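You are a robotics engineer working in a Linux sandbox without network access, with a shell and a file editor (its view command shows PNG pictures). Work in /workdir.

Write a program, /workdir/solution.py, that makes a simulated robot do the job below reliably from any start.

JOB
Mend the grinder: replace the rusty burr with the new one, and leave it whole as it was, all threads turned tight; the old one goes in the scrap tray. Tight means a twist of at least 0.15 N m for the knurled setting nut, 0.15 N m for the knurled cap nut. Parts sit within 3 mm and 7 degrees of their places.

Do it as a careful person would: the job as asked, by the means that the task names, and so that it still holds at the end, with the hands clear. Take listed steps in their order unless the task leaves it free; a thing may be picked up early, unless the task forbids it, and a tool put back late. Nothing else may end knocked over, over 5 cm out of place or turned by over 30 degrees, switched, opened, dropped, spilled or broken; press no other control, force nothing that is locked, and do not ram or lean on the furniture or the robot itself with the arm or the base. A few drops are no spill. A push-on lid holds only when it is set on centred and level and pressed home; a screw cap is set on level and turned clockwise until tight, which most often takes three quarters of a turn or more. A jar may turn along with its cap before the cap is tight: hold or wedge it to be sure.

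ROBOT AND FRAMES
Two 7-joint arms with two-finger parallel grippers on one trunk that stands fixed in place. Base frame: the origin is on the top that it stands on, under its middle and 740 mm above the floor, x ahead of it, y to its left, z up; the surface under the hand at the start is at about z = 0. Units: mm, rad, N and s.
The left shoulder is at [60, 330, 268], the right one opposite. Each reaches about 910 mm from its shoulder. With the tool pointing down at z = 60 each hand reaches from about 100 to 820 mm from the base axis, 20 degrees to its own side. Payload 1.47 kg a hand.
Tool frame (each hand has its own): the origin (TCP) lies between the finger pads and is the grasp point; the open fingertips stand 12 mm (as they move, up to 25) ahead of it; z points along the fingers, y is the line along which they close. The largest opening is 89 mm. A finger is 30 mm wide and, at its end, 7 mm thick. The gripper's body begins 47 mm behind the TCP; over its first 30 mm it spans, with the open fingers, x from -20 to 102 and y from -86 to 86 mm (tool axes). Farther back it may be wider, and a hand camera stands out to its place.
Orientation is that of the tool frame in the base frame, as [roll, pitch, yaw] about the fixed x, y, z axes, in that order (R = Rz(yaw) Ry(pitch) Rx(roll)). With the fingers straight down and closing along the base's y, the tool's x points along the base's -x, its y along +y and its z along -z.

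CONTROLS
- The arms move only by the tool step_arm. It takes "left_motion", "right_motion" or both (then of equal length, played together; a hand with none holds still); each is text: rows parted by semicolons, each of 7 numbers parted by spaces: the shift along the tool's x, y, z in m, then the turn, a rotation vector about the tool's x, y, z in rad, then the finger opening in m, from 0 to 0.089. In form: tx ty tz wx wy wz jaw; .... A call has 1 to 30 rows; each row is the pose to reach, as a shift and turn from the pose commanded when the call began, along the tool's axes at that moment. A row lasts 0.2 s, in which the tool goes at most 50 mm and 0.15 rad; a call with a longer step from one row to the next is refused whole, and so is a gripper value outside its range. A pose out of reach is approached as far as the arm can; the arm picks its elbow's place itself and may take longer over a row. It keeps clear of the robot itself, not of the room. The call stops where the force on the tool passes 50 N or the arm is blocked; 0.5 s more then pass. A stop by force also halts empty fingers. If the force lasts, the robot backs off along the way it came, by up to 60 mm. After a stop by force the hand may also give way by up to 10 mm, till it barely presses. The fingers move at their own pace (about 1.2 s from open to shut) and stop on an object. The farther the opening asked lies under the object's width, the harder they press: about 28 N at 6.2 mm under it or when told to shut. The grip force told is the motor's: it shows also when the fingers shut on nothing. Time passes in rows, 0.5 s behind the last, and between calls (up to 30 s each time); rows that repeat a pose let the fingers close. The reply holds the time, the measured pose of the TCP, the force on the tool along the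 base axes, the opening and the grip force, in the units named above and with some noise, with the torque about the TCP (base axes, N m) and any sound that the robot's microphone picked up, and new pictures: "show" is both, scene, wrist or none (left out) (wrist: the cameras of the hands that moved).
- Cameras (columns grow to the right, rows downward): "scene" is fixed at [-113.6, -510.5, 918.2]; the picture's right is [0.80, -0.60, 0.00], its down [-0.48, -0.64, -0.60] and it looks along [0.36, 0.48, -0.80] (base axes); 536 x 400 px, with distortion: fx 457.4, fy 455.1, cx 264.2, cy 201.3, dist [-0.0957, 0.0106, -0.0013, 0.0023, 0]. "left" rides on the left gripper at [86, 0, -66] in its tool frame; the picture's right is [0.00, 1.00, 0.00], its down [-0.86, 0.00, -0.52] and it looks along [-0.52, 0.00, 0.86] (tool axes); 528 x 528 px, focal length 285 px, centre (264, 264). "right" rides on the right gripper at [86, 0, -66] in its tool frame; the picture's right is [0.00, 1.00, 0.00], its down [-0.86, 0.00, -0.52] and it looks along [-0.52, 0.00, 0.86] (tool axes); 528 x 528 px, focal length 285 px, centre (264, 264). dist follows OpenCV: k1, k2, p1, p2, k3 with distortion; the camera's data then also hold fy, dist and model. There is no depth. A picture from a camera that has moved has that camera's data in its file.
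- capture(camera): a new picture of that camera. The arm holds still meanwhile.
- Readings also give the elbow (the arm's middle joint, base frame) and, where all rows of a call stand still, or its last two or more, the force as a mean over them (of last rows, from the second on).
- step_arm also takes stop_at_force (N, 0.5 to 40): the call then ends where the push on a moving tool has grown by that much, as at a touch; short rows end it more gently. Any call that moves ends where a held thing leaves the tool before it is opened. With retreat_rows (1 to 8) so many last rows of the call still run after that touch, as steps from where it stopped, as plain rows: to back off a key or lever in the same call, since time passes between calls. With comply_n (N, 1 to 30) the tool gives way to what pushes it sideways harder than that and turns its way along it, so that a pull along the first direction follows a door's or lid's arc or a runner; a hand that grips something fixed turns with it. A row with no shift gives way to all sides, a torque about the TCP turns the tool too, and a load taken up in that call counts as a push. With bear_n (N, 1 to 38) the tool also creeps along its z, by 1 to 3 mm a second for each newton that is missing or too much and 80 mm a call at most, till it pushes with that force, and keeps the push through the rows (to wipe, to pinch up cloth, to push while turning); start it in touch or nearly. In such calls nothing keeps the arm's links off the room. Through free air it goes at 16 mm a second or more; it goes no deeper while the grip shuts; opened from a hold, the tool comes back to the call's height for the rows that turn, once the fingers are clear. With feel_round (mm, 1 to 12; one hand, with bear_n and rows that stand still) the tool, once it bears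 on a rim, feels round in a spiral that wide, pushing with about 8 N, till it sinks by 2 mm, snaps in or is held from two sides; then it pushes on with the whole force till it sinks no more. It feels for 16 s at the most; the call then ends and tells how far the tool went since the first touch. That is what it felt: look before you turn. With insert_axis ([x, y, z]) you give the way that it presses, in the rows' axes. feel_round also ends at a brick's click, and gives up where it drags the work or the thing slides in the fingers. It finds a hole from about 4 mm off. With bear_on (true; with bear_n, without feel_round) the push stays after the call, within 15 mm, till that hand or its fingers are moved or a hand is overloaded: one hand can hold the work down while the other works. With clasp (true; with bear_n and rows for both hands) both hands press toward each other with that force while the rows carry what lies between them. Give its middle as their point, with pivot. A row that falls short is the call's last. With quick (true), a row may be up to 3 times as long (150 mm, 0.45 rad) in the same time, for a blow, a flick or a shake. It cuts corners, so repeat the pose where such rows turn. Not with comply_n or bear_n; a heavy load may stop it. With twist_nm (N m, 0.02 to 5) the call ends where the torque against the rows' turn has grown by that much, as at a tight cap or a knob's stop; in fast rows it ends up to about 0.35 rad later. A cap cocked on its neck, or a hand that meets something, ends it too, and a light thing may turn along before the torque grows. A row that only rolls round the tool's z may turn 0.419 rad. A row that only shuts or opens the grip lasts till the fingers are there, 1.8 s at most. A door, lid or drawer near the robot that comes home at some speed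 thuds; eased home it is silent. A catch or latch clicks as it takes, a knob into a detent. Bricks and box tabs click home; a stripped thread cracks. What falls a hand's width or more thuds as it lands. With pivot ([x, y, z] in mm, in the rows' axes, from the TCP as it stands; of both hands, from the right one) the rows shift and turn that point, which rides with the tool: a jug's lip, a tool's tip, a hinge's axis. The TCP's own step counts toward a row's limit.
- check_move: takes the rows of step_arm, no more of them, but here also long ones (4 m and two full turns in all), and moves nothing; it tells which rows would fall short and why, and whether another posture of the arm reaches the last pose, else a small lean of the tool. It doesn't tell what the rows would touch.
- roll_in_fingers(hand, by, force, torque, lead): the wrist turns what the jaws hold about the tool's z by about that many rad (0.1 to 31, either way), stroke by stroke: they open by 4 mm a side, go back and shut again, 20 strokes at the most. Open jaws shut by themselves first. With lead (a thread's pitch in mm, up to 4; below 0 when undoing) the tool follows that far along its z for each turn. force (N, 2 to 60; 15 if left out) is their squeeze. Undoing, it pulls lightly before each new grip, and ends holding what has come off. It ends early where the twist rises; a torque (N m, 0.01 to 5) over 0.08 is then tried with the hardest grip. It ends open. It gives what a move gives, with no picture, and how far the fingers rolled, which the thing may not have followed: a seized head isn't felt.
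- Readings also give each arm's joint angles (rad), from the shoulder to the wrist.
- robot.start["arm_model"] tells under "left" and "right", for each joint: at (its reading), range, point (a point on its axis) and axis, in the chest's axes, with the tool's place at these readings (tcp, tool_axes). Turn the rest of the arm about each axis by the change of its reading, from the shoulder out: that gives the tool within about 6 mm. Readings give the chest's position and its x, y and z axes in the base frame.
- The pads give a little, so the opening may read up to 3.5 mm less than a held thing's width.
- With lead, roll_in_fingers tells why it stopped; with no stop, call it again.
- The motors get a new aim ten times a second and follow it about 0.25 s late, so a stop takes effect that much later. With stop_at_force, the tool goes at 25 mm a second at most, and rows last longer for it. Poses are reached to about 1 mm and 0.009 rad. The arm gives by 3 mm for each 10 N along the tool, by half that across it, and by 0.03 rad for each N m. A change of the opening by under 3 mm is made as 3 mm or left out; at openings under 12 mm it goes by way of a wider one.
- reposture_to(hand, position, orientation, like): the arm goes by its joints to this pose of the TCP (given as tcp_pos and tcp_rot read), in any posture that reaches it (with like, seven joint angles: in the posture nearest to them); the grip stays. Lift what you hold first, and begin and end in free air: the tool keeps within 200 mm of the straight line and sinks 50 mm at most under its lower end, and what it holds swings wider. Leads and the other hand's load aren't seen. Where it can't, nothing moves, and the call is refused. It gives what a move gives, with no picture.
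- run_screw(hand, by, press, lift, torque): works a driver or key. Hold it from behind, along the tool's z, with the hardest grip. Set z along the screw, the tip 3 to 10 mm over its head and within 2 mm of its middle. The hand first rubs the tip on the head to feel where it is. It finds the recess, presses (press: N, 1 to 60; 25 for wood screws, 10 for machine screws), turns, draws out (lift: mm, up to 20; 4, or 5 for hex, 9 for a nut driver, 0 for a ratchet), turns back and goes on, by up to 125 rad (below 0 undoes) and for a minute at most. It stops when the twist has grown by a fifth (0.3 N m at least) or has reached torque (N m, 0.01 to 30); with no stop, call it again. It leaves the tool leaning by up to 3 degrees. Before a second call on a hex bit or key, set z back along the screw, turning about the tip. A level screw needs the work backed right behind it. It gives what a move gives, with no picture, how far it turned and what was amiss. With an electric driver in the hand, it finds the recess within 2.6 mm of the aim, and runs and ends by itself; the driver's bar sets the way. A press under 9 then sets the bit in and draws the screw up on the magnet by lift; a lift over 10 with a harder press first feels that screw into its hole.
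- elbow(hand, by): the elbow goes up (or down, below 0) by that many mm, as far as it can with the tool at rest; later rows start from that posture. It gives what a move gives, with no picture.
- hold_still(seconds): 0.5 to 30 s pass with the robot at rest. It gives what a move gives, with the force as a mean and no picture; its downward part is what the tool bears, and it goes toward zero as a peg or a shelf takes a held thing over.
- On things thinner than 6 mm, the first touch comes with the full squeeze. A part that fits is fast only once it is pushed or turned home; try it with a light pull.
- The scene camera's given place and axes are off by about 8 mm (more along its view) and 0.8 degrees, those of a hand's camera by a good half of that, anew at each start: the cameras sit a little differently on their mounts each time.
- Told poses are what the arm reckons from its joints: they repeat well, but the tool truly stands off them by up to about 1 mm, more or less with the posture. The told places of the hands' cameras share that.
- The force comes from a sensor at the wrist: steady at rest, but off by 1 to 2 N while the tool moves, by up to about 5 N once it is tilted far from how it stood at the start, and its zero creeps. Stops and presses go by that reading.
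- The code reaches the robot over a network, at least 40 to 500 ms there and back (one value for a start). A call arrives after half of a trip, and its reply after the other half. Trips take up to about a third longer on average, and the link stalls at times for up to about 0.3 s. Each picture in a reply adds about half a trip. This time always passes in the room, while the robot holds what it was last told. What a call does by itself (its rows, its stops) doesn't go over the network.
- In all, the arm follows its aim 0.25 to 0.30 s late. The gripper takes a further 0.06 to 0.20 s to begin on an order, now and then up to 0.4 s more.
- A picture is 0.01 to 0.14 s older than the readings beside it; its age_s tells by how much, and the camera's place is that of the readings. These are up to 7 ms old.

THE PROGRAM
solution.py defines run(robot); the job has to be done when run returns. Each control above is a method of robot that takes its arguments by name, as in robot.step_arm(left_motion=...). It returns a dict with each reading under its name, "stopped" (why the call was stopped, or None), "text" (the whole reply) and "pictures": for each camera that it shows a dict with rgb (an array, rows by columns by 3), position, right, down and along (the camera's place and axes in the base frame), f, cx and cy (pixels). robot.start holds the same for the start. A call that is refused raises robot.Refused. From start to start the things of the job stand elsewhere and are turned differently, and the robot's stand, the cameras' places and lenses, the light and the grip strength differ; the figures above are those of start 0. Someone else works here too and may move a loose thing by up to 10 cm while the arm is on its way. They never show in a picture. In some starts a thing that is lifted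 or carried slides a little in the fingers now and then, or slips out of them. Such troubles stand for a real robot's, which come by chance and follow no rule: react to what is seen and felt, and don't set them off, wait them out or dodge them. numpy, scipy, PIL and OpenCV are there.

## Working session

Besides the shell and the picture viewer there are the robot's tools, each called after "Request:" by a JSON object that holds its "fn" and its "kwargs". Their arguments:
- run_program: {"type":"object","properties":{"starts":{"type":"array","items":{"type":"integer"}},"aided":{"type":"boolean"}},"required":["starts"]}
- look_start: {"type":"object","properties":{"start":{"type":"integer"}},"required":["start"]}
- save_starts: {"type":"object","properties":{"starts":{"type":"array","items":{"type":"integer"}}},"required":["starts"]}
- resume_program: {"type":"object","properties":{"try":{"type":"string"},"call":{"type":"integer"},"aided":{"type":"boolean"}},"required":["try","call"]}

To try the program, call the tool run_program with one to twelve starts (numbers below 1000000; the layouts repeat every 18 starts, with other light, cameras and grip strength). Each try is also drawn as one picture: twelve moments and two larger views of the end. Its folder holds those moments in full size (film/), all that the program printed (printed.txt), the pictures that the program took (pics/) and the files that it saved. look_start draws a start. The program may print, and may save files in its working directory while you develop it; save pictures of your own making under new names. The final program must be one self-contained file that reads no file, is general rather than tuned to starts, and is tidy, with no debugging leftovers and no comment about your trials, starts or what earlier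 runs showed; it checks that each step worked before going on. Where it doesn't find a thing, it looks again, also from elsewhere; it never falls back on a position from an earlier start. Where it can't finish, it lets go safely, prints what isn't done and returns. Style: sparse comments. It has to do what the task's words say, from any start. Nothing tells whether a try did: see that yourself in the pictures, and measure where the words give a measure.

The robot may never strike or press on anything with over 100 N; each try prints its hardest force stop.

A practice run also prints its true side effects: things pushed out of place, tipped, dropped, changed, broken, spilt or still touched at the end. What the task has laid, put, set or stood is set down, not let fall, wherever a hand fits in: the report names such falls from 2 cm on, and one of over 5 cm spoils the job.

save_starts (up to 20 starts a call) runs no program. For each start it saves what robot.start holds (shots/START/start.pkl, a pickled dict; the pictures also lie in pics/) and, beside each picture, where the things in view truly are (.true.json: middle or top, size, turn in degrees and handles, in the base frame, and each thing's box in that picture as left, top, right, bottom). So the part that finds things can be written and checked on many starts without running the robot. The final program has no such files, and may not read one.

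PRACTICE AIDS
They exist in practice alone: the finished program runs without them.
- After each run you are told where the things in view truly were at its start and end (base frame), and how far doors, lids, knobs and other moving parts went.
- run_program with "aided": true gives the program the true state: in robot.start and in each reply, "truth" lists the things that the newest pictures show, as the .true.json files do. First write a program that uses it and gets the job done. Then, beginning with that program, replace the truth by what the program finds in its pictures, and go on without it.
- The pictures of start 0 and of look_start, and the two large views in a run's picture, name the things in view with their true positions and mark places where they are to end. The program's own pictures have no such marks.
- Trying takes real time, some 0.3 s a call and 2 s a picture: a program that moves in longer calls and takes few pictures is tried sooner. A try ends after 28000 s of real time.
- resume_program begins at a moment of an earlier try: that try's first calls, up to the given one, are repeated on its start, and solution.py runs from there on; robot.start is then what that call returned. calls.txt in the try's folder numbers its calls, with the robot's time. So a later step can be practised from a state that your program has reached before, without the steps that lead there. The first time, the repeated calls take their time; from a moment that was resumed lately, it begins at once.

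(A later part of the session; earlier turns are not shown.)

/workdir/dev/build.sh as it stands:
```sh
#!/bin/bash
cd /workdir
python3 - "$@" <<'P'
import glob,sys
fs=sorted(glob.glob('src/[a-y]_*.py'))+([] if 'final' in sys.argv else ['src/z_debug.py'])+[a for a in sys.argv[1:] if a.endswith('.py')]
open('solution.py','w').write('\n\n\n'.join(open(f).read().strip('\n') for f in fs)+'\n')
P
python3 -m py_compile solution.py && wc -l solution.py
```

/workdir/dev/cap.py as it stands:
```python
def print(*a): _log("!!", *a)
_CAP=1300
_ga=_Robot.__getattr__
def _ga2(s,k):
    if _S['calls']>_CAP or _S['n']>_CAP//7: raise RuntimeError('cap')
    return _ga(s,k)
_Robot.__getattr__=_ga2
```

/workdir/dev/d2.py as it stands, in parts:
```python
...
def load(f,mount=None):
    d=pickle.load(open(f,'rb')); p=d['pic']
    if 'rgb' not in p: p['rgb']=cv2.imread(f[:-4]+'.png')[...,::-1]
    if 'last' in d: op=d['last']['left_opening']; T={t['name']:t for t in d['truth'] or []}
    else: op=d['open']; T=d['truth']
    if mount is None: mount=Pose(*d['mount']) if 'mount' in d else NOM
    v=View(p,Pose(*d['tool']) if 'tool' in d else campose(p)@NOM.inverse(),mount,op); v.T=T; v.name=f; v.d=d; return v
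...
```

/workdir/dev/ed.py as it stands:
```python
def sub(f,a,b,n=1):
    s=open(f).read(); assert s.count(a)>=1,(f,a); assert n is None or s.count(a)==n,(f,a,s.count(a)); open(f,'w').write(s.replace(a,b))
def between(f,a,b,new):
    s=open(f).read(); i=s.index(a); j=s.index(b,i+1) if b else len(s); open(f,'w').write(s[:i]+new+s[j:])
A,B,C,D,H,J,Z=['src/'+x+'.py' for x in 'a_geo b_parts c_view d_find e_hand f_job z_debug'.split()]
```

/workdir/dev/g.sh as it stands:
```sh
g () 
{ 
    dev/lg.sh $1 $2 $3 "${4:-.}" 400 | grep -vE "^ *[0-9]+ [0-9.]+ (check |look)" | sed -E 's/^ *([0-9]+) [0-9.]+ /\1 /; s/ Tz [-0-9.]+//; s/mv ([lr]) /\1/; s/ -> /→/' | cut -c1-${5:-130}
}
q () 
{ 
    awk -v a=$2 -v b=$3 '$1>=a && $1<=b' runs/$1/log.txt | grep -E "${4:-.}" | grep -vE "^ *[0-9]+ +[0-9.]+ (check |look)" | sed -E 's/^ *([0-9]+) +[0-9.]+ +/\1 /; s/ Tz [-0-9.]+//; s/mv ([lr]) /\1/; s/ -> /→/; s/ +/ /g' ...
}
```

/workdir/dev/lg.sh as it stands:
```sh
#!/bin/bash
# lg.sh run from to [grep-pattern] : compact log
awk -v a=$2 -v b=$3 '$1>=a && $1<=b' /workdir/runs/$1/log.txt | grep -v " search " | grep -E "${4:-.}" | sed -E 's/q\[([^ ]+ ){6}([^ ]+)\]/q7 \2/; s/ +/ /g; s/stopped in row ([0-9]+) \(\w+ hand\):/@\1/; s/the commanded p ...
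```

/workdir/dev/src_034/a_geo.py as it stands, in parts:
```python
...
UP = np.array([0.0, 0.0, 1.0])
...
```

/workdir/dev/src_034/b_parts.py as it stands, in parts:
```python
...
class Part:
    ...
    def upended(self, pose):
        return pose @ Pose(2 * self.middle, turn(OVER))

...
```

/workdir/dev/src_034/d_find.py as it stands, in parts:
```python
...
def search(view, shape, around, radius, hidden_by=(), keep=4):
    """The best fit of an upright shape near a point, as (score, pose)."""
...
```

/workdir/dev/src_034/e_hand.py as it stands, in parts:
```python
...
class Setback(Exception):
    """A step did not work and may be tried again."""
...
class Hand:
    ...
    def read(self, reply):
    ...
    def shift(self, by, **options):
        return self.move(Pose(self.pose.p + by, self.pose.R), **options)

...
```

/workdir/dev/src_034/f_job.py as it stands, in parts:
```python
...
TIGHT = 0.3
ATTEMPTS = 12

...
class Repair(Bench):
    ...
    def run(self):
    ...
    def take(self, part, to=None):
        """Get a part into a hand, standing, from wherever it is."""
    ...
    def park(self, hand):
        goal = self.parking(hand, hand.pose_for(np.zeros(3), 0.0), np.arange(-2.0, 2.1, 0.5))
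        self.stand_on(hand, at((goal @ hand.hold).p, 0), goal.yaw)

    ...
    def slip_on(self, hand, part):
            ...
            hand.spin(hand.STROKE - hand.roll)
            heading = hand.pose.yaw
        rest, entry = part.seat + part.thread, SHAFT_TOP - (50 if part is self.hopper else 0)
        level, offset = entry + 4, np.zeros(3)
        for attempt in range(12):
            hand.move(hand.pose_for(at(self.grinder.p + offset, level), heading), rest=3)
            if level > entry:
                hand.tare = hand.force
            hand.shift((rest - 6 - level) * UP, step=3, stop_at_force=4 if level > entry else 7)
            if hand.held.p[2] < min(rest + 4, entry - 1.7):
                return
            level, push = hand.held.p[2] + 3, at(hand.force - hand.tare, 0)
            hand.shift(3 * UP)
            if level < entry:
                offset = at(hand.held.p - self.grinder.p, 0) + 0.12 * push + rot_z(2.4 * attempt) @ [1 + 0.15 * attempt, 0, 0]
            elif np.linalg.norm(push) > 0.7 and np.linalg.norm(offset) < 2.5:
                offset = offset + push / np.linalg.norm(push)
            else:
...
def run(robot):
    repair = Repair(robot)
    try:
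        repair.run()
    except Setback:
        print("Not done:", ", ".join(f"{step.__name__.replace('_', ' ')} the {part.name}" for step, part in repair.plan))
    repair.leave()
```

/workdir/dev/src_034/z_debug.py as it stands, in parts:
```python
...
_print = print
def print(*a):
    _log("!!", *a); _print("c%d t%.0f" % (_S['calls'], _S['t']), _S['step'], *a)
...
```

```bash
cd /workdir && python3 - <<'P'
import json,glob,numpy as np,cv2
NOMp=np.array([86.5,0,-66.2]); NR=np.c_[[0,1,0],[-0.8558,0,-0.5173],[-0.5173,0,0.8558]]
ims=[]
for n in '126 182 197 459 465 472 488 506 528 548 562 572 587 617 632 649 664 671 692 733 768 774 781 788 814 823 850 874'.split():
    f=glob.glob(f'runs/034_start73/pics/{n}_*.json')[0]; d=json.load(open(f)); C=np.c_[d['right'],d['down'],d['along']]; R=C@NR.T; p=np.array(d['position'])-R@NOMp
    held=n in '472 506 572 671 788 823 874 488 587'.split()
    t=np.array([p[0],p[1],(p[2]-40 if held else 152 if n in ('126','459') else 6)]); q=(t-d['position'])@C; c=q[:2]/q[2]*d['f']+264; half=45*d['f']/q[2]
    im=cv2.imread(f[:-4]+'png'); s=112/half; im=cv2.warpAffine(im,np.array([[s,0,112-s*c[0]],[0,s,112-s*c[1]]]),(224,224),flags=cv2.INTER_CUBIC)
    im=(255*(im/255*170/np.percentile(im,80)).clip(0,1)**0.8).astype(np.uint8); cv2.putText(im,n,(3,14),0,0.5,(0,255,0)); ims.append(im)
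cv2.imwrite('v/a.png',np.vstack([np.hstack(ims[i:i+7]) for i in range(0,28,7)]))
P
grep -l "did not catch" runs/*/log.txt runs/*/printed.txt | tr '\n' ' '; for r in $(grep -l "flip\|did not catch" runs/02[5-9]*/log.txt); do echo $r; grep -E "!!|== (stand_up|screw_on|verify) setting" $r | tail -12 | cut -c1-90; done
```

```text
runs/026_start5/log.txt runs/028_start6/log.txt runs/034_start73/printed.txt runs/026_start5/log.txt
 792 1399.6 !! the right hand does not reach there
 794 1412.7 !! the right arm fell short
 796 1414.8 !! the right arm fell short
 798 1416.8 !! the right arm fell short
 800 1418.9 !! the right arm fell short
 802 1421.0 !! the right arm fell short
 804 1423.0 !! the right arm fell short
 806 1425.1 !! the right arm fell short
 806 1425.1 !! Not done: put on the setting nut, put on the crank, put on the cap nut, lin
 808 1427.2 !! the right arm fell short
 810 1429.4 !! the right arm fell short
 812 1431.5 !! the right arm fell short
runs/028_start12/log.txt
 142  398.0 !! the left hand met something on its way down
 164  473.2 !! the left hand met something on its way down
 390 1124.1 == stand_up setting nut
 694 1665.1 !! the left arm stopped in row 4 (left hand): the force on the tool passed its
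runs/028_start3/log.txt
 145  337.9 !! the right hand met something on its way down
 159  368.4 !! the crank has left the right hand
 190  456.1 !! the fingers did not close on the crank
 204  483.6 !! the left arm stopped in row 1 (left hand): the held thing left the tool; th
 222  525.4 !! the right hand met something on its way down
 258  631.2 !! the right hand met something on its way down
 380 1051.5 !! the crank could not be taken
 502 1460.3 !! the crank could not be taken
 529 1549.7 !! the left hand met something on its way down
 539 1573.2 !! the left hand met something on its way down
 586 1721.2 !! the left hand met something on its way down
 759 2129.2 == stand_up setting nut
runs/028_start6/log.txt
 332  910.6 == stand_up setting nut
 383 1006.0 == stand_up setting nut
 431 1089.0 == stand_up setting nut
 500 1212.8 !! the setting nut has left the left hand
 535 1277.6 == screw_on setting nut
 539 1287.2 !! the thread of the setting nut did not catch
 568 1334.5 == screw_on setting nut
 571 1342.7 !! the thread of the setting nut did not catch
 585 1367.6 == stand_up setting nut
 600 1404.5 !! the setting nut has left the left hand
 650 1497.1 == screw_on setting nut
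 685 1611.3 == verify setting nut
```

View /workdir/v/a.png

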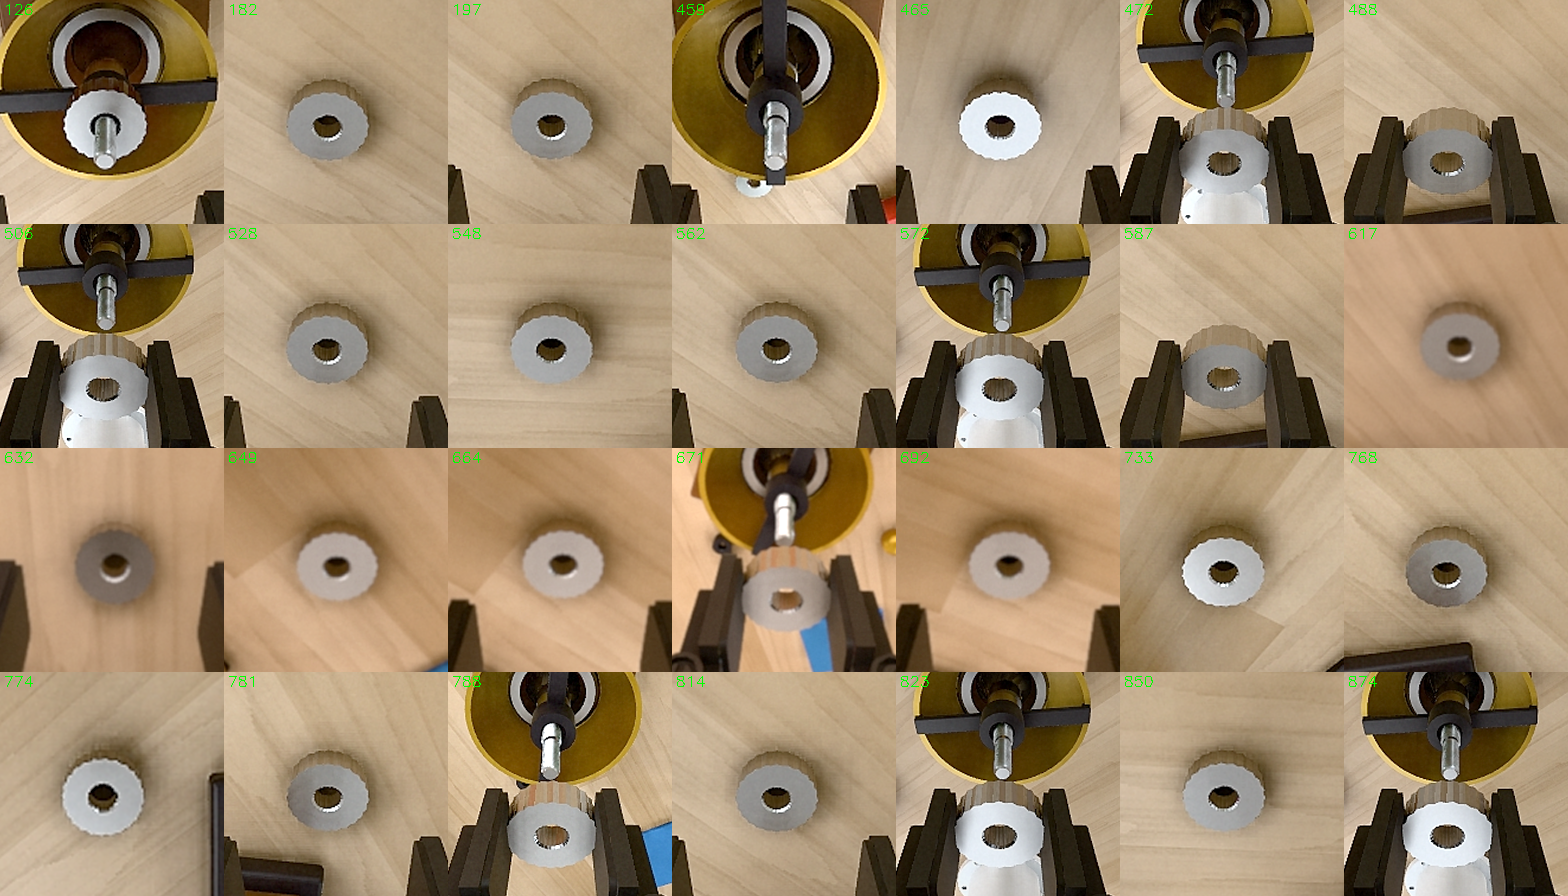

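```bash
cd /workdir && source dev/g.sh; q 028_start6 565 640 . 230 | sed -E 's/q\[[^]]*\]//' | grep -vE "roomiest|search|guesses|elbow" | cut -c1-170; grep -l "stand_up setting" runs/*/log.txt | tr '\n' ' '; ls -d runs/029* runs/027*
```

```text
565 check_hold setting nut True hold [-0.1 -0.1 27.1] 0.58 world [ 179. -128.6 206.6] y-117.5 t0.2 TRUE[[179.0, -129.0] y131.0 t180 z[207.0, 218.0]]
565 check_grinder [ 178.5 -127.9 0. ] y69.3 t0.0 TRUE[[178.0, -128.0] y-111.0 t0 z[0.0, 181.0]]
566 l11 [0. 0. 0.] -4.30→[178.8, -127.8, 233.5]  F [0.4 0.3 0.5] o 31.7 
567 l4 [ 0.1 -0.3 21.3] 0.00→[178.1, -127.5, 212.4]  F [0.2 0.2 0.2] o 31.7 
568 l12 [ 0. -0. 35.] 0.00→[178.4, -127.5, 177.4]  F [0.1 0.2 0.5] o 31.7 
568 == screw_on setting nut
569 l23 [ 0. -0.1 1.3] 5.61→[177.6, -128.1, 176.0]  F [0.2 0.5 0.3] o 31.7 
570 l4 [-0. 0. -1.2] 0.00→[177.9, -127.9, 178.0]  F [0.3 0.4 0.4] o 31.7 
571 l4 [-0. 0. -1.2] 0.00→[177.6, -127.6, 178.6]  F [0.2 0.4 0.2] o 31.7 
571 !! the thread of the setting nut did not catch
571 == back_off 
572 l11 [ -0. 0.1 -54.6] 0.00→[178.2, -127.6, 233.5]  F [0.3 0.3 0.2] o 31.7 
572 == put_on setting nut
573 parking setting nut [150. 39.8 27.1] tw 0.5 crowd 0
573 == stand_on 
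574 l1 [0. 0. 0.] 0.00→[178.0, -127.6, 233.3]  F [0.2 0.3 0.2] o 31.7 
575 l9 [0. 0. 0.] -3.36→[177.8, -127.4, 232.8]  F [-0.3 0.2 0.7] o 31.7 
576 l7 [-136.8 -100.6 -0.1] -0.00→[149.7, 40.0, 232.8]  F [0.2 0.2 0.4] o 31.7 
577 l20 [ 0. -0. 99.4] 0.00→[149.9, 39.7, 133.6]  F [0. 0.2 0.5] o 31.7 
578 l14 [ 0. -0. 64.6] 0.00→[149.9, 40.1, 68.6]  F [0.1 0.5 0.4] o 31.7 
579 check_hold setting nut True hold [ 0. -0.1 27. ] 0.87 world [150. 40.2 41.6] y0.1 t0.1 TRUE[[150.0, 40.0] y-112.0 t180 z[42.0, 53.0]]
580 l2 [-0.1 0. -0. ] 0.00→[149.9, 40.0, 68.8]  F [0.2 0.6 0.5] o 31.7 
581 l7 [ 0. 0. 32.] 0.00→[149.5, 39.8, 36.8]  F [0.2 0.5 0.4] o 31.7 
582 l9 [ 0. 0. 18.] 0.00→[149.7, 39.5, 26.9]  F [0.2 0.5 1. ] o 31.7 stopped in row 7 (left hand): touch
583 l3 [0. 0. 0.] 0.00→[149.7, 39.4, 26.9]  F [0.2 0.4 1. ] o 49.5 
584 l2 [ -0. 0. -48.] 0.00→[149.4, 39.6, 75.3]  F [0.4 0.5 1.3] o 49.5 
585 spot setting nut True [149.9 39.7 0. ] y0.0 t0.0 
585 == stand_up setting nut
587 l4 [ 0. -0. -157.5] 0.00→[150.4, 40.1, 232.9]  F [0. 0.2 0.7] o 49.5 
588 l4 [0. 0. 0.] -1.29→[149.8, 40.4, 232.3]  F [0.3 0.5 0.8] o 49.5 
589 l7 [ 1.4 0.2 -4.4] 0.00→[151.7, 40.2, 237.0]  F [0.2 0. 0.5] o 49.5 
590 l20 [54.9 -0.1 80.4] -0.00→[151.0, 40.9, 139.6]  F [ 0. -0.1 0.6] o 49.5 
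591 l17 [43.9 0. 64.4] -0.00→[151.0, 40.3, 61.6]  F [ 0.1 -0.1 0.6] o 49.5 
592 l4 [ 0. -0. -0.] -0.00→[150.8, 40.3, 61.6]  F [ 0.1 -0.1 0.7] o 49.5 
593 l8 [17.6 -0. 25.5] -0.00→[150.8, 40.9, 31.0]  F [-0.3 -0.1 0.6] o 49.5 
594 l3 [0. 0. 0.] 0.00→[151.3, 40.7, 31.0]  F [-0.5 -0.1 0.8] o 31.7 
595 l2 [ -8.5 -0. -12.4] 0.00→[150.8, 40.8, 46.2]  F [-0.2 0.2 0.7] o 31.7 
596 parking setting nut [154.4 47.5 17.1] tw -1.6 crowd 8
597 l20 [-104.2 -2.4 -158.2] 1.80→[153.1, 44.1, 234.5]  F [0.1 0.4 0.1] o 31.7 
598 l14 [-2.9 -2.5 0.7] 1.30→[155.1, 47.0, 233.7]  F [-0.3 -0.1 -0.2] o 31.7 
599 l20 [-84. -0.1 54. ] 0.00→[154.8, 47.0, 133.9]  F [-0.2 -0.4 0.3] o 31.7 
600 l16 [-63. 0.2 40.5] 0.00→[154.3, 47.9, 71.7]  F [-0.3 -0.4 0.6] o 0.0 stopped in row 13 (left hand): the held thing left the tool; the commanded pose is now the measu
600 !! the setting nut has left the left hand
600 == back_off 
601 l20 [ 82.8 -0.3 -52.8] 0.00→[154.0, 48.7, 169.6]  F [-0.5 0.1 0.5] o 0.0 
602 l13 [ 53.9 -0.4 -34.4] 0.00→[154.2, 48.0, 233.6]  F [-0.6 0. 0.6] o 0.0 
602 == put_on setting nut
602 == locate setting nut
604 l20 [ -9.6 277.3 -249.7] -1.76→[274.6, 378.1, 358.6]  F [0. 0.7 0.8] o 0.0 
605 l7 [-41.7 -88.2 -52.5] -0.69→[291.2, 480.3, 399.3]  F [-0.2 0.5 0.7] o 0.0 
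606 reposture_to left [0.901, -1.093, -0.625, 2.04, -0.613, 2.021, 0.286] 
608 r11 [ -67.2 -326.8 100.8] -0.83→[221.6, -153.2, 299.3]  F [0.4 0.6 0.1] o 88.8 
610 r1 [0. 0. 0.] 0.00→[221.7, -153.4, 299.3]  F [0.2 0.8 0.1] o 88.8 
611 r5 [0. 0. 0.] -1.81→[221.8, -153.3, 299.1]  F [-0.4 0.8 0.3] o 88.8 
612 r4 [49.1 -0.2 49.6] 0.00→[179.1, -130.5, 249.7]  F [0. 0.5 0.2] o 88.8 
614 r1 [0. 0. 0.] 0.00→[179.3, -130.5, 249.8]  F [0.2 0.6 0.2] o 88.8 
615 r8 [0. 0. 0.] 3.20→[178.9, -129.9, 249.4]  F [0.2 0.5 0.3] o 88.8 
616 r3 [-0.3 -0.1 14.8] 0.00→[178.5, -130.3, 234.9]  F [0.3 0.9 0.2] o 88.8 
617 calibrate right mount [ 0.3 -3.4 6. ] [ 0.3 0.6 -1.1] grinder [ 178.2 -128.2 0. ] y69.9 t0.0 TRUE[[178.0, -128.0] y-111.0 t0 z[0.0, 181.0]]
619 r1 [0. 0. 0.] 0.00→[178.6, -130.3, 235.0]  F [0.2 0.7 0.3] o 88.8 
620 r5 [0. 0. 0.] -1.93→[178.9, -129.8, 235.0]  F [0. 0.6 0.2] o 88.8 
621 r7 [160.8 -71.9 1. ] 0.00→[139.4, 42.5, 234.2]  F [0.3 0.6 0.3] o 88.8 
622 weigh 0.74 [148. 45. -0.] t1 | 0.36 [ 110. -295. -0.] t89 | 0.21 [163. 46. -0.] t91
622 == inspect setting nut
624 r20 [ 3. 4.7 99. ] 0.02→[145.3, 44.5, 135.3]  F [0.2 0.6 0.2] o 88.8 
625 r12 [ 1.7 2.5 54.5] 0.01→[148.1, 45.1, 80.6]  F [0.1 0.9 0.4] o 88.8 
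628 r4 [ -0.1 0. -151.9] 0.00→[148.2, 45.5, 232.7]  F [0.5 0.5 0. ] o 88.8 
629 r4 [0. 0. 0.] -1.50→[147.7, 45.5, 232.7]  F [0. 0.5 0.1] o 88.8 
630 r3 [-0. -0.1 0.1] 0.00→[147.8, 45.4, 232.8]  F [0. 0.6 0.1] o 88.8 
631 r20 [ 0. -0. 98.] -0.00→[148.0, 45.5, 134.7]  F [-0.1 0.9 0.1] o 88.8 
632 r12 [ 0. -0.1 53.9] -0.00→[148.0, 45.0, 80.9]  F [0.2 0.9 0.1] o 88.8 
633 weigh 0.65 [148. 45. -0.] t1 | 0.20 [148. 44. -1.] t81
633 inspect setting nut True [148. 44.7 0. ] y-0.1 t0.0 mid [148. 44.7 0. ] TRUE[[148.0, 45.0] y151.0 t0 z[0.0, 11.0]]
633 == pick_up setting nut
634 best_grip right setting nut tw 0.0 lean -0.00 crowd 0
635 r4 [ 0.1 0. -151.8] 0.00→[148.3, 44.8, 232.0]  F [0.3 0.8 0. ] o 52.1 
636 r4 [0. 0. 0.] 1.50→[147.9, 45.5, 232.3]  F [0.1 0.6 0.1] o 52.1 
637 r3 [-0.5 0.1 -0.1] -0.00→[148.1, 45.2, 232.4]  F [0.1 0.7 0.4] o 52.1 
638 r20 [-0.1 0. 97.4] -0.00→[148.1, 44.0, 135.4]  F [0. 0.8 0.3] o 52.1 
639 r14 [ 0.1 -0. 63.3] -0.00→[147.8, 44.6, 72.2]  F [0.3 0.3 0.1] o 52.1 
640 spot setting nut True [148. 44.8 0. ] y0.0 t0.0 TRUE[[148.0, 45.0] y151.0 t0 z[0.0, 11.0]]
runs/026_start2/log.txt runs/026_start5/log.txt runs/028_start12/log.txt runs/028_start3/log.txt runs/028_start6/log.txt runs/027_start0
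runs/029_start38
runs/029_start39
runs/029_start40
runs/029_start41
runs/029_start42
runs/029_start43
runs/029_start56
runs/029_start57
runs/029_start58
runs/029_start59
runs/029_start60
runs/029_start61
```

```bash
cd /workdir && python3 - <<'P'
import glob,re,collections,numpy as np
res=collections.defaultdict(list)
for f in sorted(glob.glob('runs/03[0-2]_*/log.txt')+glob.glob('runs/029_*/log.txt')+glob.glob('runs/028_*/log.txt')):
    L=open(f).read().split('\n'); step=''
    for i,l in enumerate(L):
        if '== ' in l:
            if 'screw_on' in l and 'slip_on' in step:
                m=L[i-1]; z=float(re.search(r'-> \[.*, (\S+)\]',m.split(' q[')[0])[1]); h=[x for x in L[:i] if 'check_hold' in x][-1]; hz=float(re.search(r'hold \[(.*?)\]',h.split('True')[-1] if 'TRUE' not in h else h.split('TRUE')[0].split('True')[-1])[1].split()[2])
                nxt=next(x for x in L[i+1:] if '!!' in x or '== ' in x)
                res[(l.split('screw_on')[1].strip(),'touch' in m,'catch' in nxt)].append((round(z-hz,1),f[5:-8]))
            step=l
for k,v in res.items(): print(k,len(v),min(v),max(v))
P
```

```text
('setting nut', False, True) 2 (149.7, '028_start6') (150.3, '028_start6')
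('setting nut', True, False) 39 (155.2, '031_start58') (157.9, '031_start53')
('cap nut', True, False) 37 (176.8, '029_start40') (179.3, '031_start69')
```

```bash
cd /workdir && python3 - <<'P'
exec(open('dev/ed.py').read())
sub(J,'''            hand.shift((rest - 6 - level) * UP, step=3, stop_at_force=4 if level > entry else 7)
''','''            if not hand.shift((rest - 6 - level) * UP, step=3, stop_at_force=4 if level > entry else 7) and part.pitch:
                part.misses += 2
                raise Setback(f"the {part.name} slides past its thread, so it may be upside down")
''')
sub(J,'ATTEMPTS = 12','ATTEMPTS = 20')
P
cat > dev/x14.py <<'P'
_F={}
def _run(robot):
    job=Repair(robot); nut=job.parts[3]
    def flip(part):
        _S['step']='flip'
        if not _F.get('flipped'): part.pose=part.upended(part.pose); _F['flipped']=1
        job.park(job.take(part))
    job.plan=job.plan[:3]+[(flip,nut),(job.put_on,nut)]
    try: job.run()
    except Setback: pass
    _print([(s.__name__,p.name) for s,p in job.plan[:1]])
P
dev/build.sh dev/cap.py dev/x14.py
```

```text
1951 solution.py
```

Request:
{"fn": "run_program", "kwargs": {"starts": [73,72,76,79], "aided": true}}

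```text
start 73: the program ran to its end; ended at 600 s after 250 calls; force stops 0; side effects: none; picture: runs/038_start73/film.png
truly, at the start (base frame, mm): hand grinder middle [305.0, 129.0, 91.0], turned -125.0 degrees; new burr middle [315.0, -178.0, 23.0], turned -90.0 degrees; spacer sleeve middle [305.0, 129.0, 122.0], turned -125.0 degrees; brass hopper middle [305.0, 129.0, 114.0], turned -125.0 degrees; grinder crank middle [284.0, 98.0, 175.0], turned -125.0 degrees; knurled setting nut middle [305.0, 129.0, 152.0], turned -125.0 degrees; knurled cap nut middle [305.0, 129.0, 180.0], turned -125.0 degrees; rusty burr middle [305.0, 129.0, 97.0], turned -125.0 degrees; mill scrap top [306.0, 396.0, 4.0], turned -97.0 degrees; hand grinder drawer middle [292.0, 138.0, 28.0], slid to 0.0 (shut 0.0, open 60.0); scrap tray middle [306.0, 396.0, 15.0], turned -97.0 degrees; yellow t-shirt middle [563.0, 491.0, 32.0], its own corners (two of the hem, then the upper outer ends) [[484.0, 487.0, 1.0], [556.0, 495.0, 1.0], [612.0, 393.0, 1.0], [509.0, 568.0, 1.0]], the middle of its top edge [647.0, 469.0, 5.0], 21% lying open; leaflet middle [591.0, 112.0, 133.0], turned -94.0 degrees
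truly, at the end (base frame, mm): hand grinder middle [306.0, 129.0, 91.0], turned -125.0 degrees; new burr middle [315.0, -178.0, 23.0], turned -90.0 degrees; spacer sleeve middle [306.0, 129.0, 122.0], turned -125.0 degrees; brass hopper middle [306.0, 129.0, 114.0], turned -125.0 degrees; grinder crank middle [213.0, -31.0, 18.0], turned -119.0 degrees; knurled setting nut middle [306.0, 129.0, 152.0], turned -1.0 degrees; knurled cap nut middle [410.0, 239.0, 10.0], turned -7.0 degrees; rusty burr middle [306.0, 129.0, 97.0], turned -125.0 degrees; mill scrap top [306.0, 396.0, 4.0], turned -97.0 degrees; hand grinder drawer middle [292.0, 138.0, 28.0], slid to 0.0 (shut 0.0, open 60.0); leaflet middle [591.0, 112.0, 133.0], turned -94.0 degrees; scrap tray middle [306.0, 396.0, 15.0], turned -97.0 degrees; spares mat middle [315.0, -178.0, 3.0], turned -90.0 degrees
truly, parts that move: hand grinder drawer slides from 0 (shut) to 60 (open) mm: 0 at the start, 0 to 0 on the way, 0 at the end
[]
end t600 calls 250

start 72: the program ran to its end; ended at 645 s after 254 calls; force stops 0; side effects: none; picture: runs/038_start72/film.png
truly, at the start (base frame, mm): hand grinder middle [170.0, -125.0, 91.0], turned -117.0 degrees; new burr middle [265.0, -378.0, 23.0], turned -90.0 degrees; spacer sleeve middle [170.0, -125.0, 122.0], turned -117.0 degrees; brass hopper middle [170.0, -125.0, 114.0], turned -117.0 degrees; grinder crank middle [153.0, -159.0, 175.0], turned -117.0 degrees; knurled setting nut middle [170.0, -125.0, 152.0], turned -117.0 degrees; knurled cap nut middle [170.0, -125.0, 180.0], turned -117.0 degrees; rusty burr middle [170.0, -125.0, 97.0], turned -117.0 degrees; mill scrap top [263.0, 219.0, 4.0], turned -103.0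 degrees; leaflet middle [542.0, -86.0, 133.0], turned -92.0 degrees; leaflet middle [559.0, 152.0, 753.0], turned -90.0 degrees
truly, at the end (base frame, mm): hand grinder middle [170.0, -125.0, 91.0], turned -117.0 degrees; new burr middle [265.0, -378.0, 23.0], turned -90.0 degrees; spacer sleeve middle [170.0, -125.0, 122.0], turned -117.0 degrees; brass hopper middle [170.0, -126.0, 114.0], turned -117.0 degrees; grinder crank middle [325.0, -213.0, 18.0], turned -64.0 degrees; knurled setting nut middle [170.0, -125.0, 152.0], turned -116.0 degrees; knurled cap nut middle [230.0, 19.0, 10.0], turned -169.0 degrees; rusty burr middle [170.0, -125.0, 97.0], turned -117.0 degrees; hand grinder drawer middle [155.0, -118.0, 28.0], slid to 0.0 (shut 0.0, open 60.0); spares mat middle [265.0, -378.0, 3.0], turned -90.0 degrees; leaflet middle [542.0, -86.0, 133.0], turned -92.0 degrees; scrap tray middle [263.0, 219.0, 15.0], turned -103.0 degrees; checked napkin middle [498.0, -454.0, 22.0], its own corners [[587.0, -396.0, 1.0], [525.0, -505.0, 1.0], [519.0, -530.0, 1.0], [391.0, -335.0, 1.0]], 26% lying open
truly, parts that move: hand grinder drawer slides from 0 (shut) to 60 (open) mm: 0 at the start, 0 to 0 on the way, 0 at the end
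[]
end t644 calls 254

start 76: the program ran to its end; ended at 1664 s after 696 calls; force stops 0; side effects: none; picture: runs/038_start76/film.png
truly, at the start (base frame, mm): hand grinder middle [200.0, 82.0, 91.0], turned -110.0 degrees; new burr middle [265.0, -178.0, 23.0], turned -90.0 degrees; spacer sleeve middle [200.0, 82.0, 122.0], turned -110.0 degrees; brass hopper middle [200.0, 82.0, 114.0], turned -110.0 degrees; grinder crank middle [187.0, 47.0, 175.0], turned -110.0 degrees; knurled setting nut middle [200.0, 82.0, 152.0], turned -110.0 degrees; knurled cap nut middle [200.0, 82.0, 180.0], turned -110.0 degrees; rusty burr middle [200.0, 82.0, 97.0], turned -110.0 degrees; mill scrap top [237.0, 390.0, 4.0], turned -77.0 degrees; leaflet middle [534.0, 105.0, 133.0], turned -86.0 degrees; yellow t-shirt middle [513.0, 491.0, 32.0], its own corners (two of the hem, then the upper outer ends) [[434.0, 487.0, 1.0], [506.0, 495.0, 1.0], [562.0, 393.0, 1.0], [458.0, 568.0, 1.0]], the middle of its top edge [597.0, 469.0, 5.0], 21% lying open; scrap tray middle [237.0, 390.0, 15.0], turned -77.0 degrees; spares mat middle [265.0, -178.0, 3.0], turned -90.0 degrees
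truly, at the end (base frame, mm): hand grinder middle [200.0, 82.0, 91.0], turned -110.0 degrees; new burr middle [265.0, -178.0, 23.0], turned -90.0 degrees; spacer sleeve middle [200.0, 82.0, 122.0], turned -110.0 degrees; brass hopper middle [200.0, 82.0, 114.0], turned -110.0 degrees; grinder crank middle [333.0, 216.0, 18.0], turned 85.0 degrees; knurled setting nut middle [200.0, 82.0, 152.0], turned 161.0 degrees; knurled cap nut middle [350.0, 40.0, 10.0], turned -107.0 degrees; rusty burr middle [200.0, 82.0, 97.0], turned -110.0 degrees; mill scrap top [237.0, 390.0, 4.0], turned -77.0 degrees; spares mat middle [265.0, -178.0, 3.0], turned -90.0 degrees; leaflet middle [534.0, 105.0, 133.0], turned -86.0 degrees; scrap tray middle [237.0, 390.0, 15.0], turned -77.0 degrees
truly, parts that move: hand grinder drawer slides from 0 (shut) to 60 (open) mm: 0 at the start, 0 to 0 on the way, 0 at the end
[]
end t1663 calls 696

start 79: the program ran to its end; ended at 885 s after 404 calls; force stops 0; side effects: none; picture: runs/038_start79/film.png
truly, at the start (base frame, mm): hand grinder middle [261.0, 95.0, 91.0], turned -66.0 degrees; new burr middle [265.0, -178.0, 23.0], turned -90.0 degrees; spacer sleeve middle [261.0, 95.0, 122.0], turned -66.0 degrees; brass hopper middle [261.0, 95.0, 114.0], turned -66.0 degrees; grinder crank middle [276.0, 61.0, 175.0], turned -66.0 degrees; knurled setting nut middle [261.0, 95.0, 152.0], turned -66.0 degrees; knurled cap nut middle [261.0, 95.0, 180.0], turned -66.0 degrees; rusty burr middle [261.0, 95.0, 97.0], turned -66.0 degrees; mill scrap top [261.0, 378.0, 4.0], turned -88.0 degrees; leaflet middle [521.0, 82.0, 133.0], turned -94.0 degrees; hand grinder drawer middle [245.0, 88.0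, 28.0], slid to -0.0 (shut 0.0, open 60.0); spares mat middle [265.0, -178.0, 3.0], turned -90.0 degrees; scrap tray middle [261.0, 378.0, 15.0], turned -88.0 degrees; checked napkin middle [498.0, -254.0, 22.0], its own corners [[587.0, -197.0, 1.0], [525.0, -305.0, 1.0], [519.0, -330.0, 1.0], [391.0, -135.0, 1.0]], 26% lying open
truly, at the end (base frame, mm): hand grinder middle [261.0, 95.0, 91.0], turned -66.0 degrees; new burr middle [265.0, -178.0, 23.0], turned -90.0 degrees; spacer sleeve middle [261.0, 95.0, 122.0], turned -66.0 degrees; brass hopper middle [261.0, 95.0, 114.0], turned -66.0 degrees; grinder crank middle [360.0, 205.0, 18.0], turned -74.0 degrees; knurled setting nut middle [261.0, 95.0, 152.0], turned 141.0 degrees; knurled cap nut middle [189.0, -60.0, 10.0], turned -53.0 degrees; rusty burr middle [261.0, 95.0, 97.0], turned -66.0 degrees; mill scrap top [261.0, 378.0, 4.0], turned -88.0 degrees; hand grinder drawer middle [245.0, 88.0, 28.0], slid to 0.0 (shut 0.0, open 60.0); leaflet middle [521.0, 82.0, 133.0], turned -94.0 degrees; spares mat middle [265.0, -178.0, 3.0], turned -90.0 degrees; scrap tray middle [261.0, 378.0, 15.0], turned -88.0 degrees
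truly, parts that move: hand grinder drawer slides from 0 (shut) to 60 (open) mm: -0 at the start, -0 to -0 on the way, 0 at the end
[]
end t885 calls 404
```

```bash
cd /workdir && cp dev/final_034.py solution.py; for d in $(ls -d runs/038_* runs/039_* 2>/dev/null); do echo $d; grep -E "!!|== (stand_up|screw_on|verify) setting|inspect setting nut (True|False)" $d/log.txt | sed -E 's/ mid .*TRUE/ TRUE/; s/ +/ /g' | cut -c1-140; done
```

```text
runs/038_start72
 142 369.6 == stand_up setting nut
 176 449.4 inspect setting nut True [332.3 91. 0. ] y2.6 t0.0 TRUE[[332.0, 91.0] y137.0 t0 z[0.0, 11.0]]
 214 523.5 == screw_on setting nut
 253 643.9 == verify setting nut
runs/038_start73
 149 360.5 == stand_up setting nut
 159 383.6 !! the setting nut has left the left hand
 174 413.4 inspect setting nut True [382.2 -31.3 0. ] y2.3 t0.0 TRUE[[382.0, -31.0] y-144.0 t0 z[0.0, 11.0]]
 212 482.1 == screw_on setting nut
 249 599.5 == verify setting nut
runs/038_start76
 154 411.2 == stand_up setting nut
 198 514.5 inspect setting nut True [365. -59.3 15. ] y146.2 t90.2 TRUE[[370.0, -57.0] y109.0 t90 z[-1.0, 33.0]]
 198 514.5 == stand_up setting nut
 237 604.0 inspect setting nut True [329.2 -46.1 15.2] y108.3 t90.2 TRUE[[332.0, -40.0] y-33.0 t90 z[-1.0, 33.0]]
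 237 604.0 == stand_up setting nut
 267 681.7 inspect setting nut True [369. -60.3 0. ] y-0.0 t0.0 TRUE[[369.0, -59.0] y-157.0 t180 z[0.0, 11.0]]
 303 757.1 == screw_on setting nut
 307 767.7 !! the thread of the setting nut did not catch
 330 819.7 !! the fingers did not close on the setting nut
 353 874.7 inspect setting nut True [251.4 -47.4 0. ] y3.3 t0.0 TRUE[[252.0, -46.0] y171.0 t180 z[0.0, 11.0]]
 370 914.9 !! the setting nut slides past its thread, so it may be upside down
 384 944.6 == stand_up setting nut
 427 1047.6 inspect setting nut True [365.8 -63.6 14.5] y160.4 t90.0 TRUE[[371.0, -61.0] y-72.0 t90 z[-4.0, 35.0]]
 427 1047.6 == stand_up setting nut
 458 1123.7 inspect setting nut True [327.3 -44.7 15. ] y132.3 t90.1 TRUE[[330.0, -39.0] y-33.0 t90 z[-4.0, 35.0]]
 458 1123.7 == stand_up setting nut
 499 1218.5 inspect setting nut False [369.1 -60.4 9.7] y-162.9 t9.7 TRUE[[370.0, -60.0] y3.0 t0 z[0.0, 11.0]]
 508 1232.1 inspect setting nut False [369.1 -60.4 9.7] y-162.9 t9.7 TRUE[[370.0, -60.0] y3.0 t0 z[0.0, 11.0]]
 537 1290.4 inspect setting nut False [369.1 -60.4 9.7] y-162.9 t9.7 TRUE[[370.0, -60.0] y3.0 t0 z[0.0, 11.0]]
 578 1371.0 inspect setting nut False [369.1 -60.4 9.7] y-162.9 t9.7 TRUE[[370.0, -60.0] y3.0 t0 z[0.0, 11.0]]
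 606 1426.1 inspect setting nut False [369.1 -60.4 9.7] y-162.9 t9.7 TRUE[[370.0, -60.0] y3.0 t0 z[0.0, 11.0]]
 616 1439.8 inspect setting nut False [369.1 -60.4 9.7] y-162.9 t9.7 TRUE[[370.0, -60.0] y3.0 t0 z[0.0, 11.0]]
 628 1457.3 inspect setting nut False [369.1 -60.4 9.7] y-162.9 t9.7 TRUE[[370.0, -60.0] y3.0 t0 z[0.0, 11.0]]
 644 1496.8 inspect setting nut True [369.4 -61.5 0. ] y0.0 t0.0 TRUE[[370.0, -60.0] y3.0 t0 z[0.0, 11.0]]
 659 1536.0 == screw_on setting nut
 695 1663.2 == verify setting nut
runs/038_start79
 148 351.5 == stand_up setting nut
 193 443.4 inspect setting nut True [326.2 -44.5 16.2] y136.8 t91.9 TRUE[[331.0, -42.0] y121.0 t90 z[-4.0, 35.0]]
 193 443.4 == stand_up setting nut
 224 505.4 inspect setting nut True [330.1 -40.5 0. ] y0.0 t0.0 TRUE[[330.0, -41.0] y155.0 t180 z[0.0, 11.0]]
 258 560.2 !! the setting nut slides past its thread, so it may be upside down
 272 584.6 == stand_up setting nut
 317 676.6 inspect setting nut True [335.9 -57.9 16.3] y31.7 t90.7 TRUE[[340.0, -55.0] y-57.0 t90 z[-6.0, 39.0]]
 317 676.6 == stand_up setting nut
 348 737.3 inspect setting nut True [328.7 -41.7 0. ] y0.0 t0.0 TRUE[[328.0, -42.0] y2.0 t0 z[0.0, 11.0]]
 365 770.2 == screw_on setting nut
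 403 885.2 == verify setting nut
```

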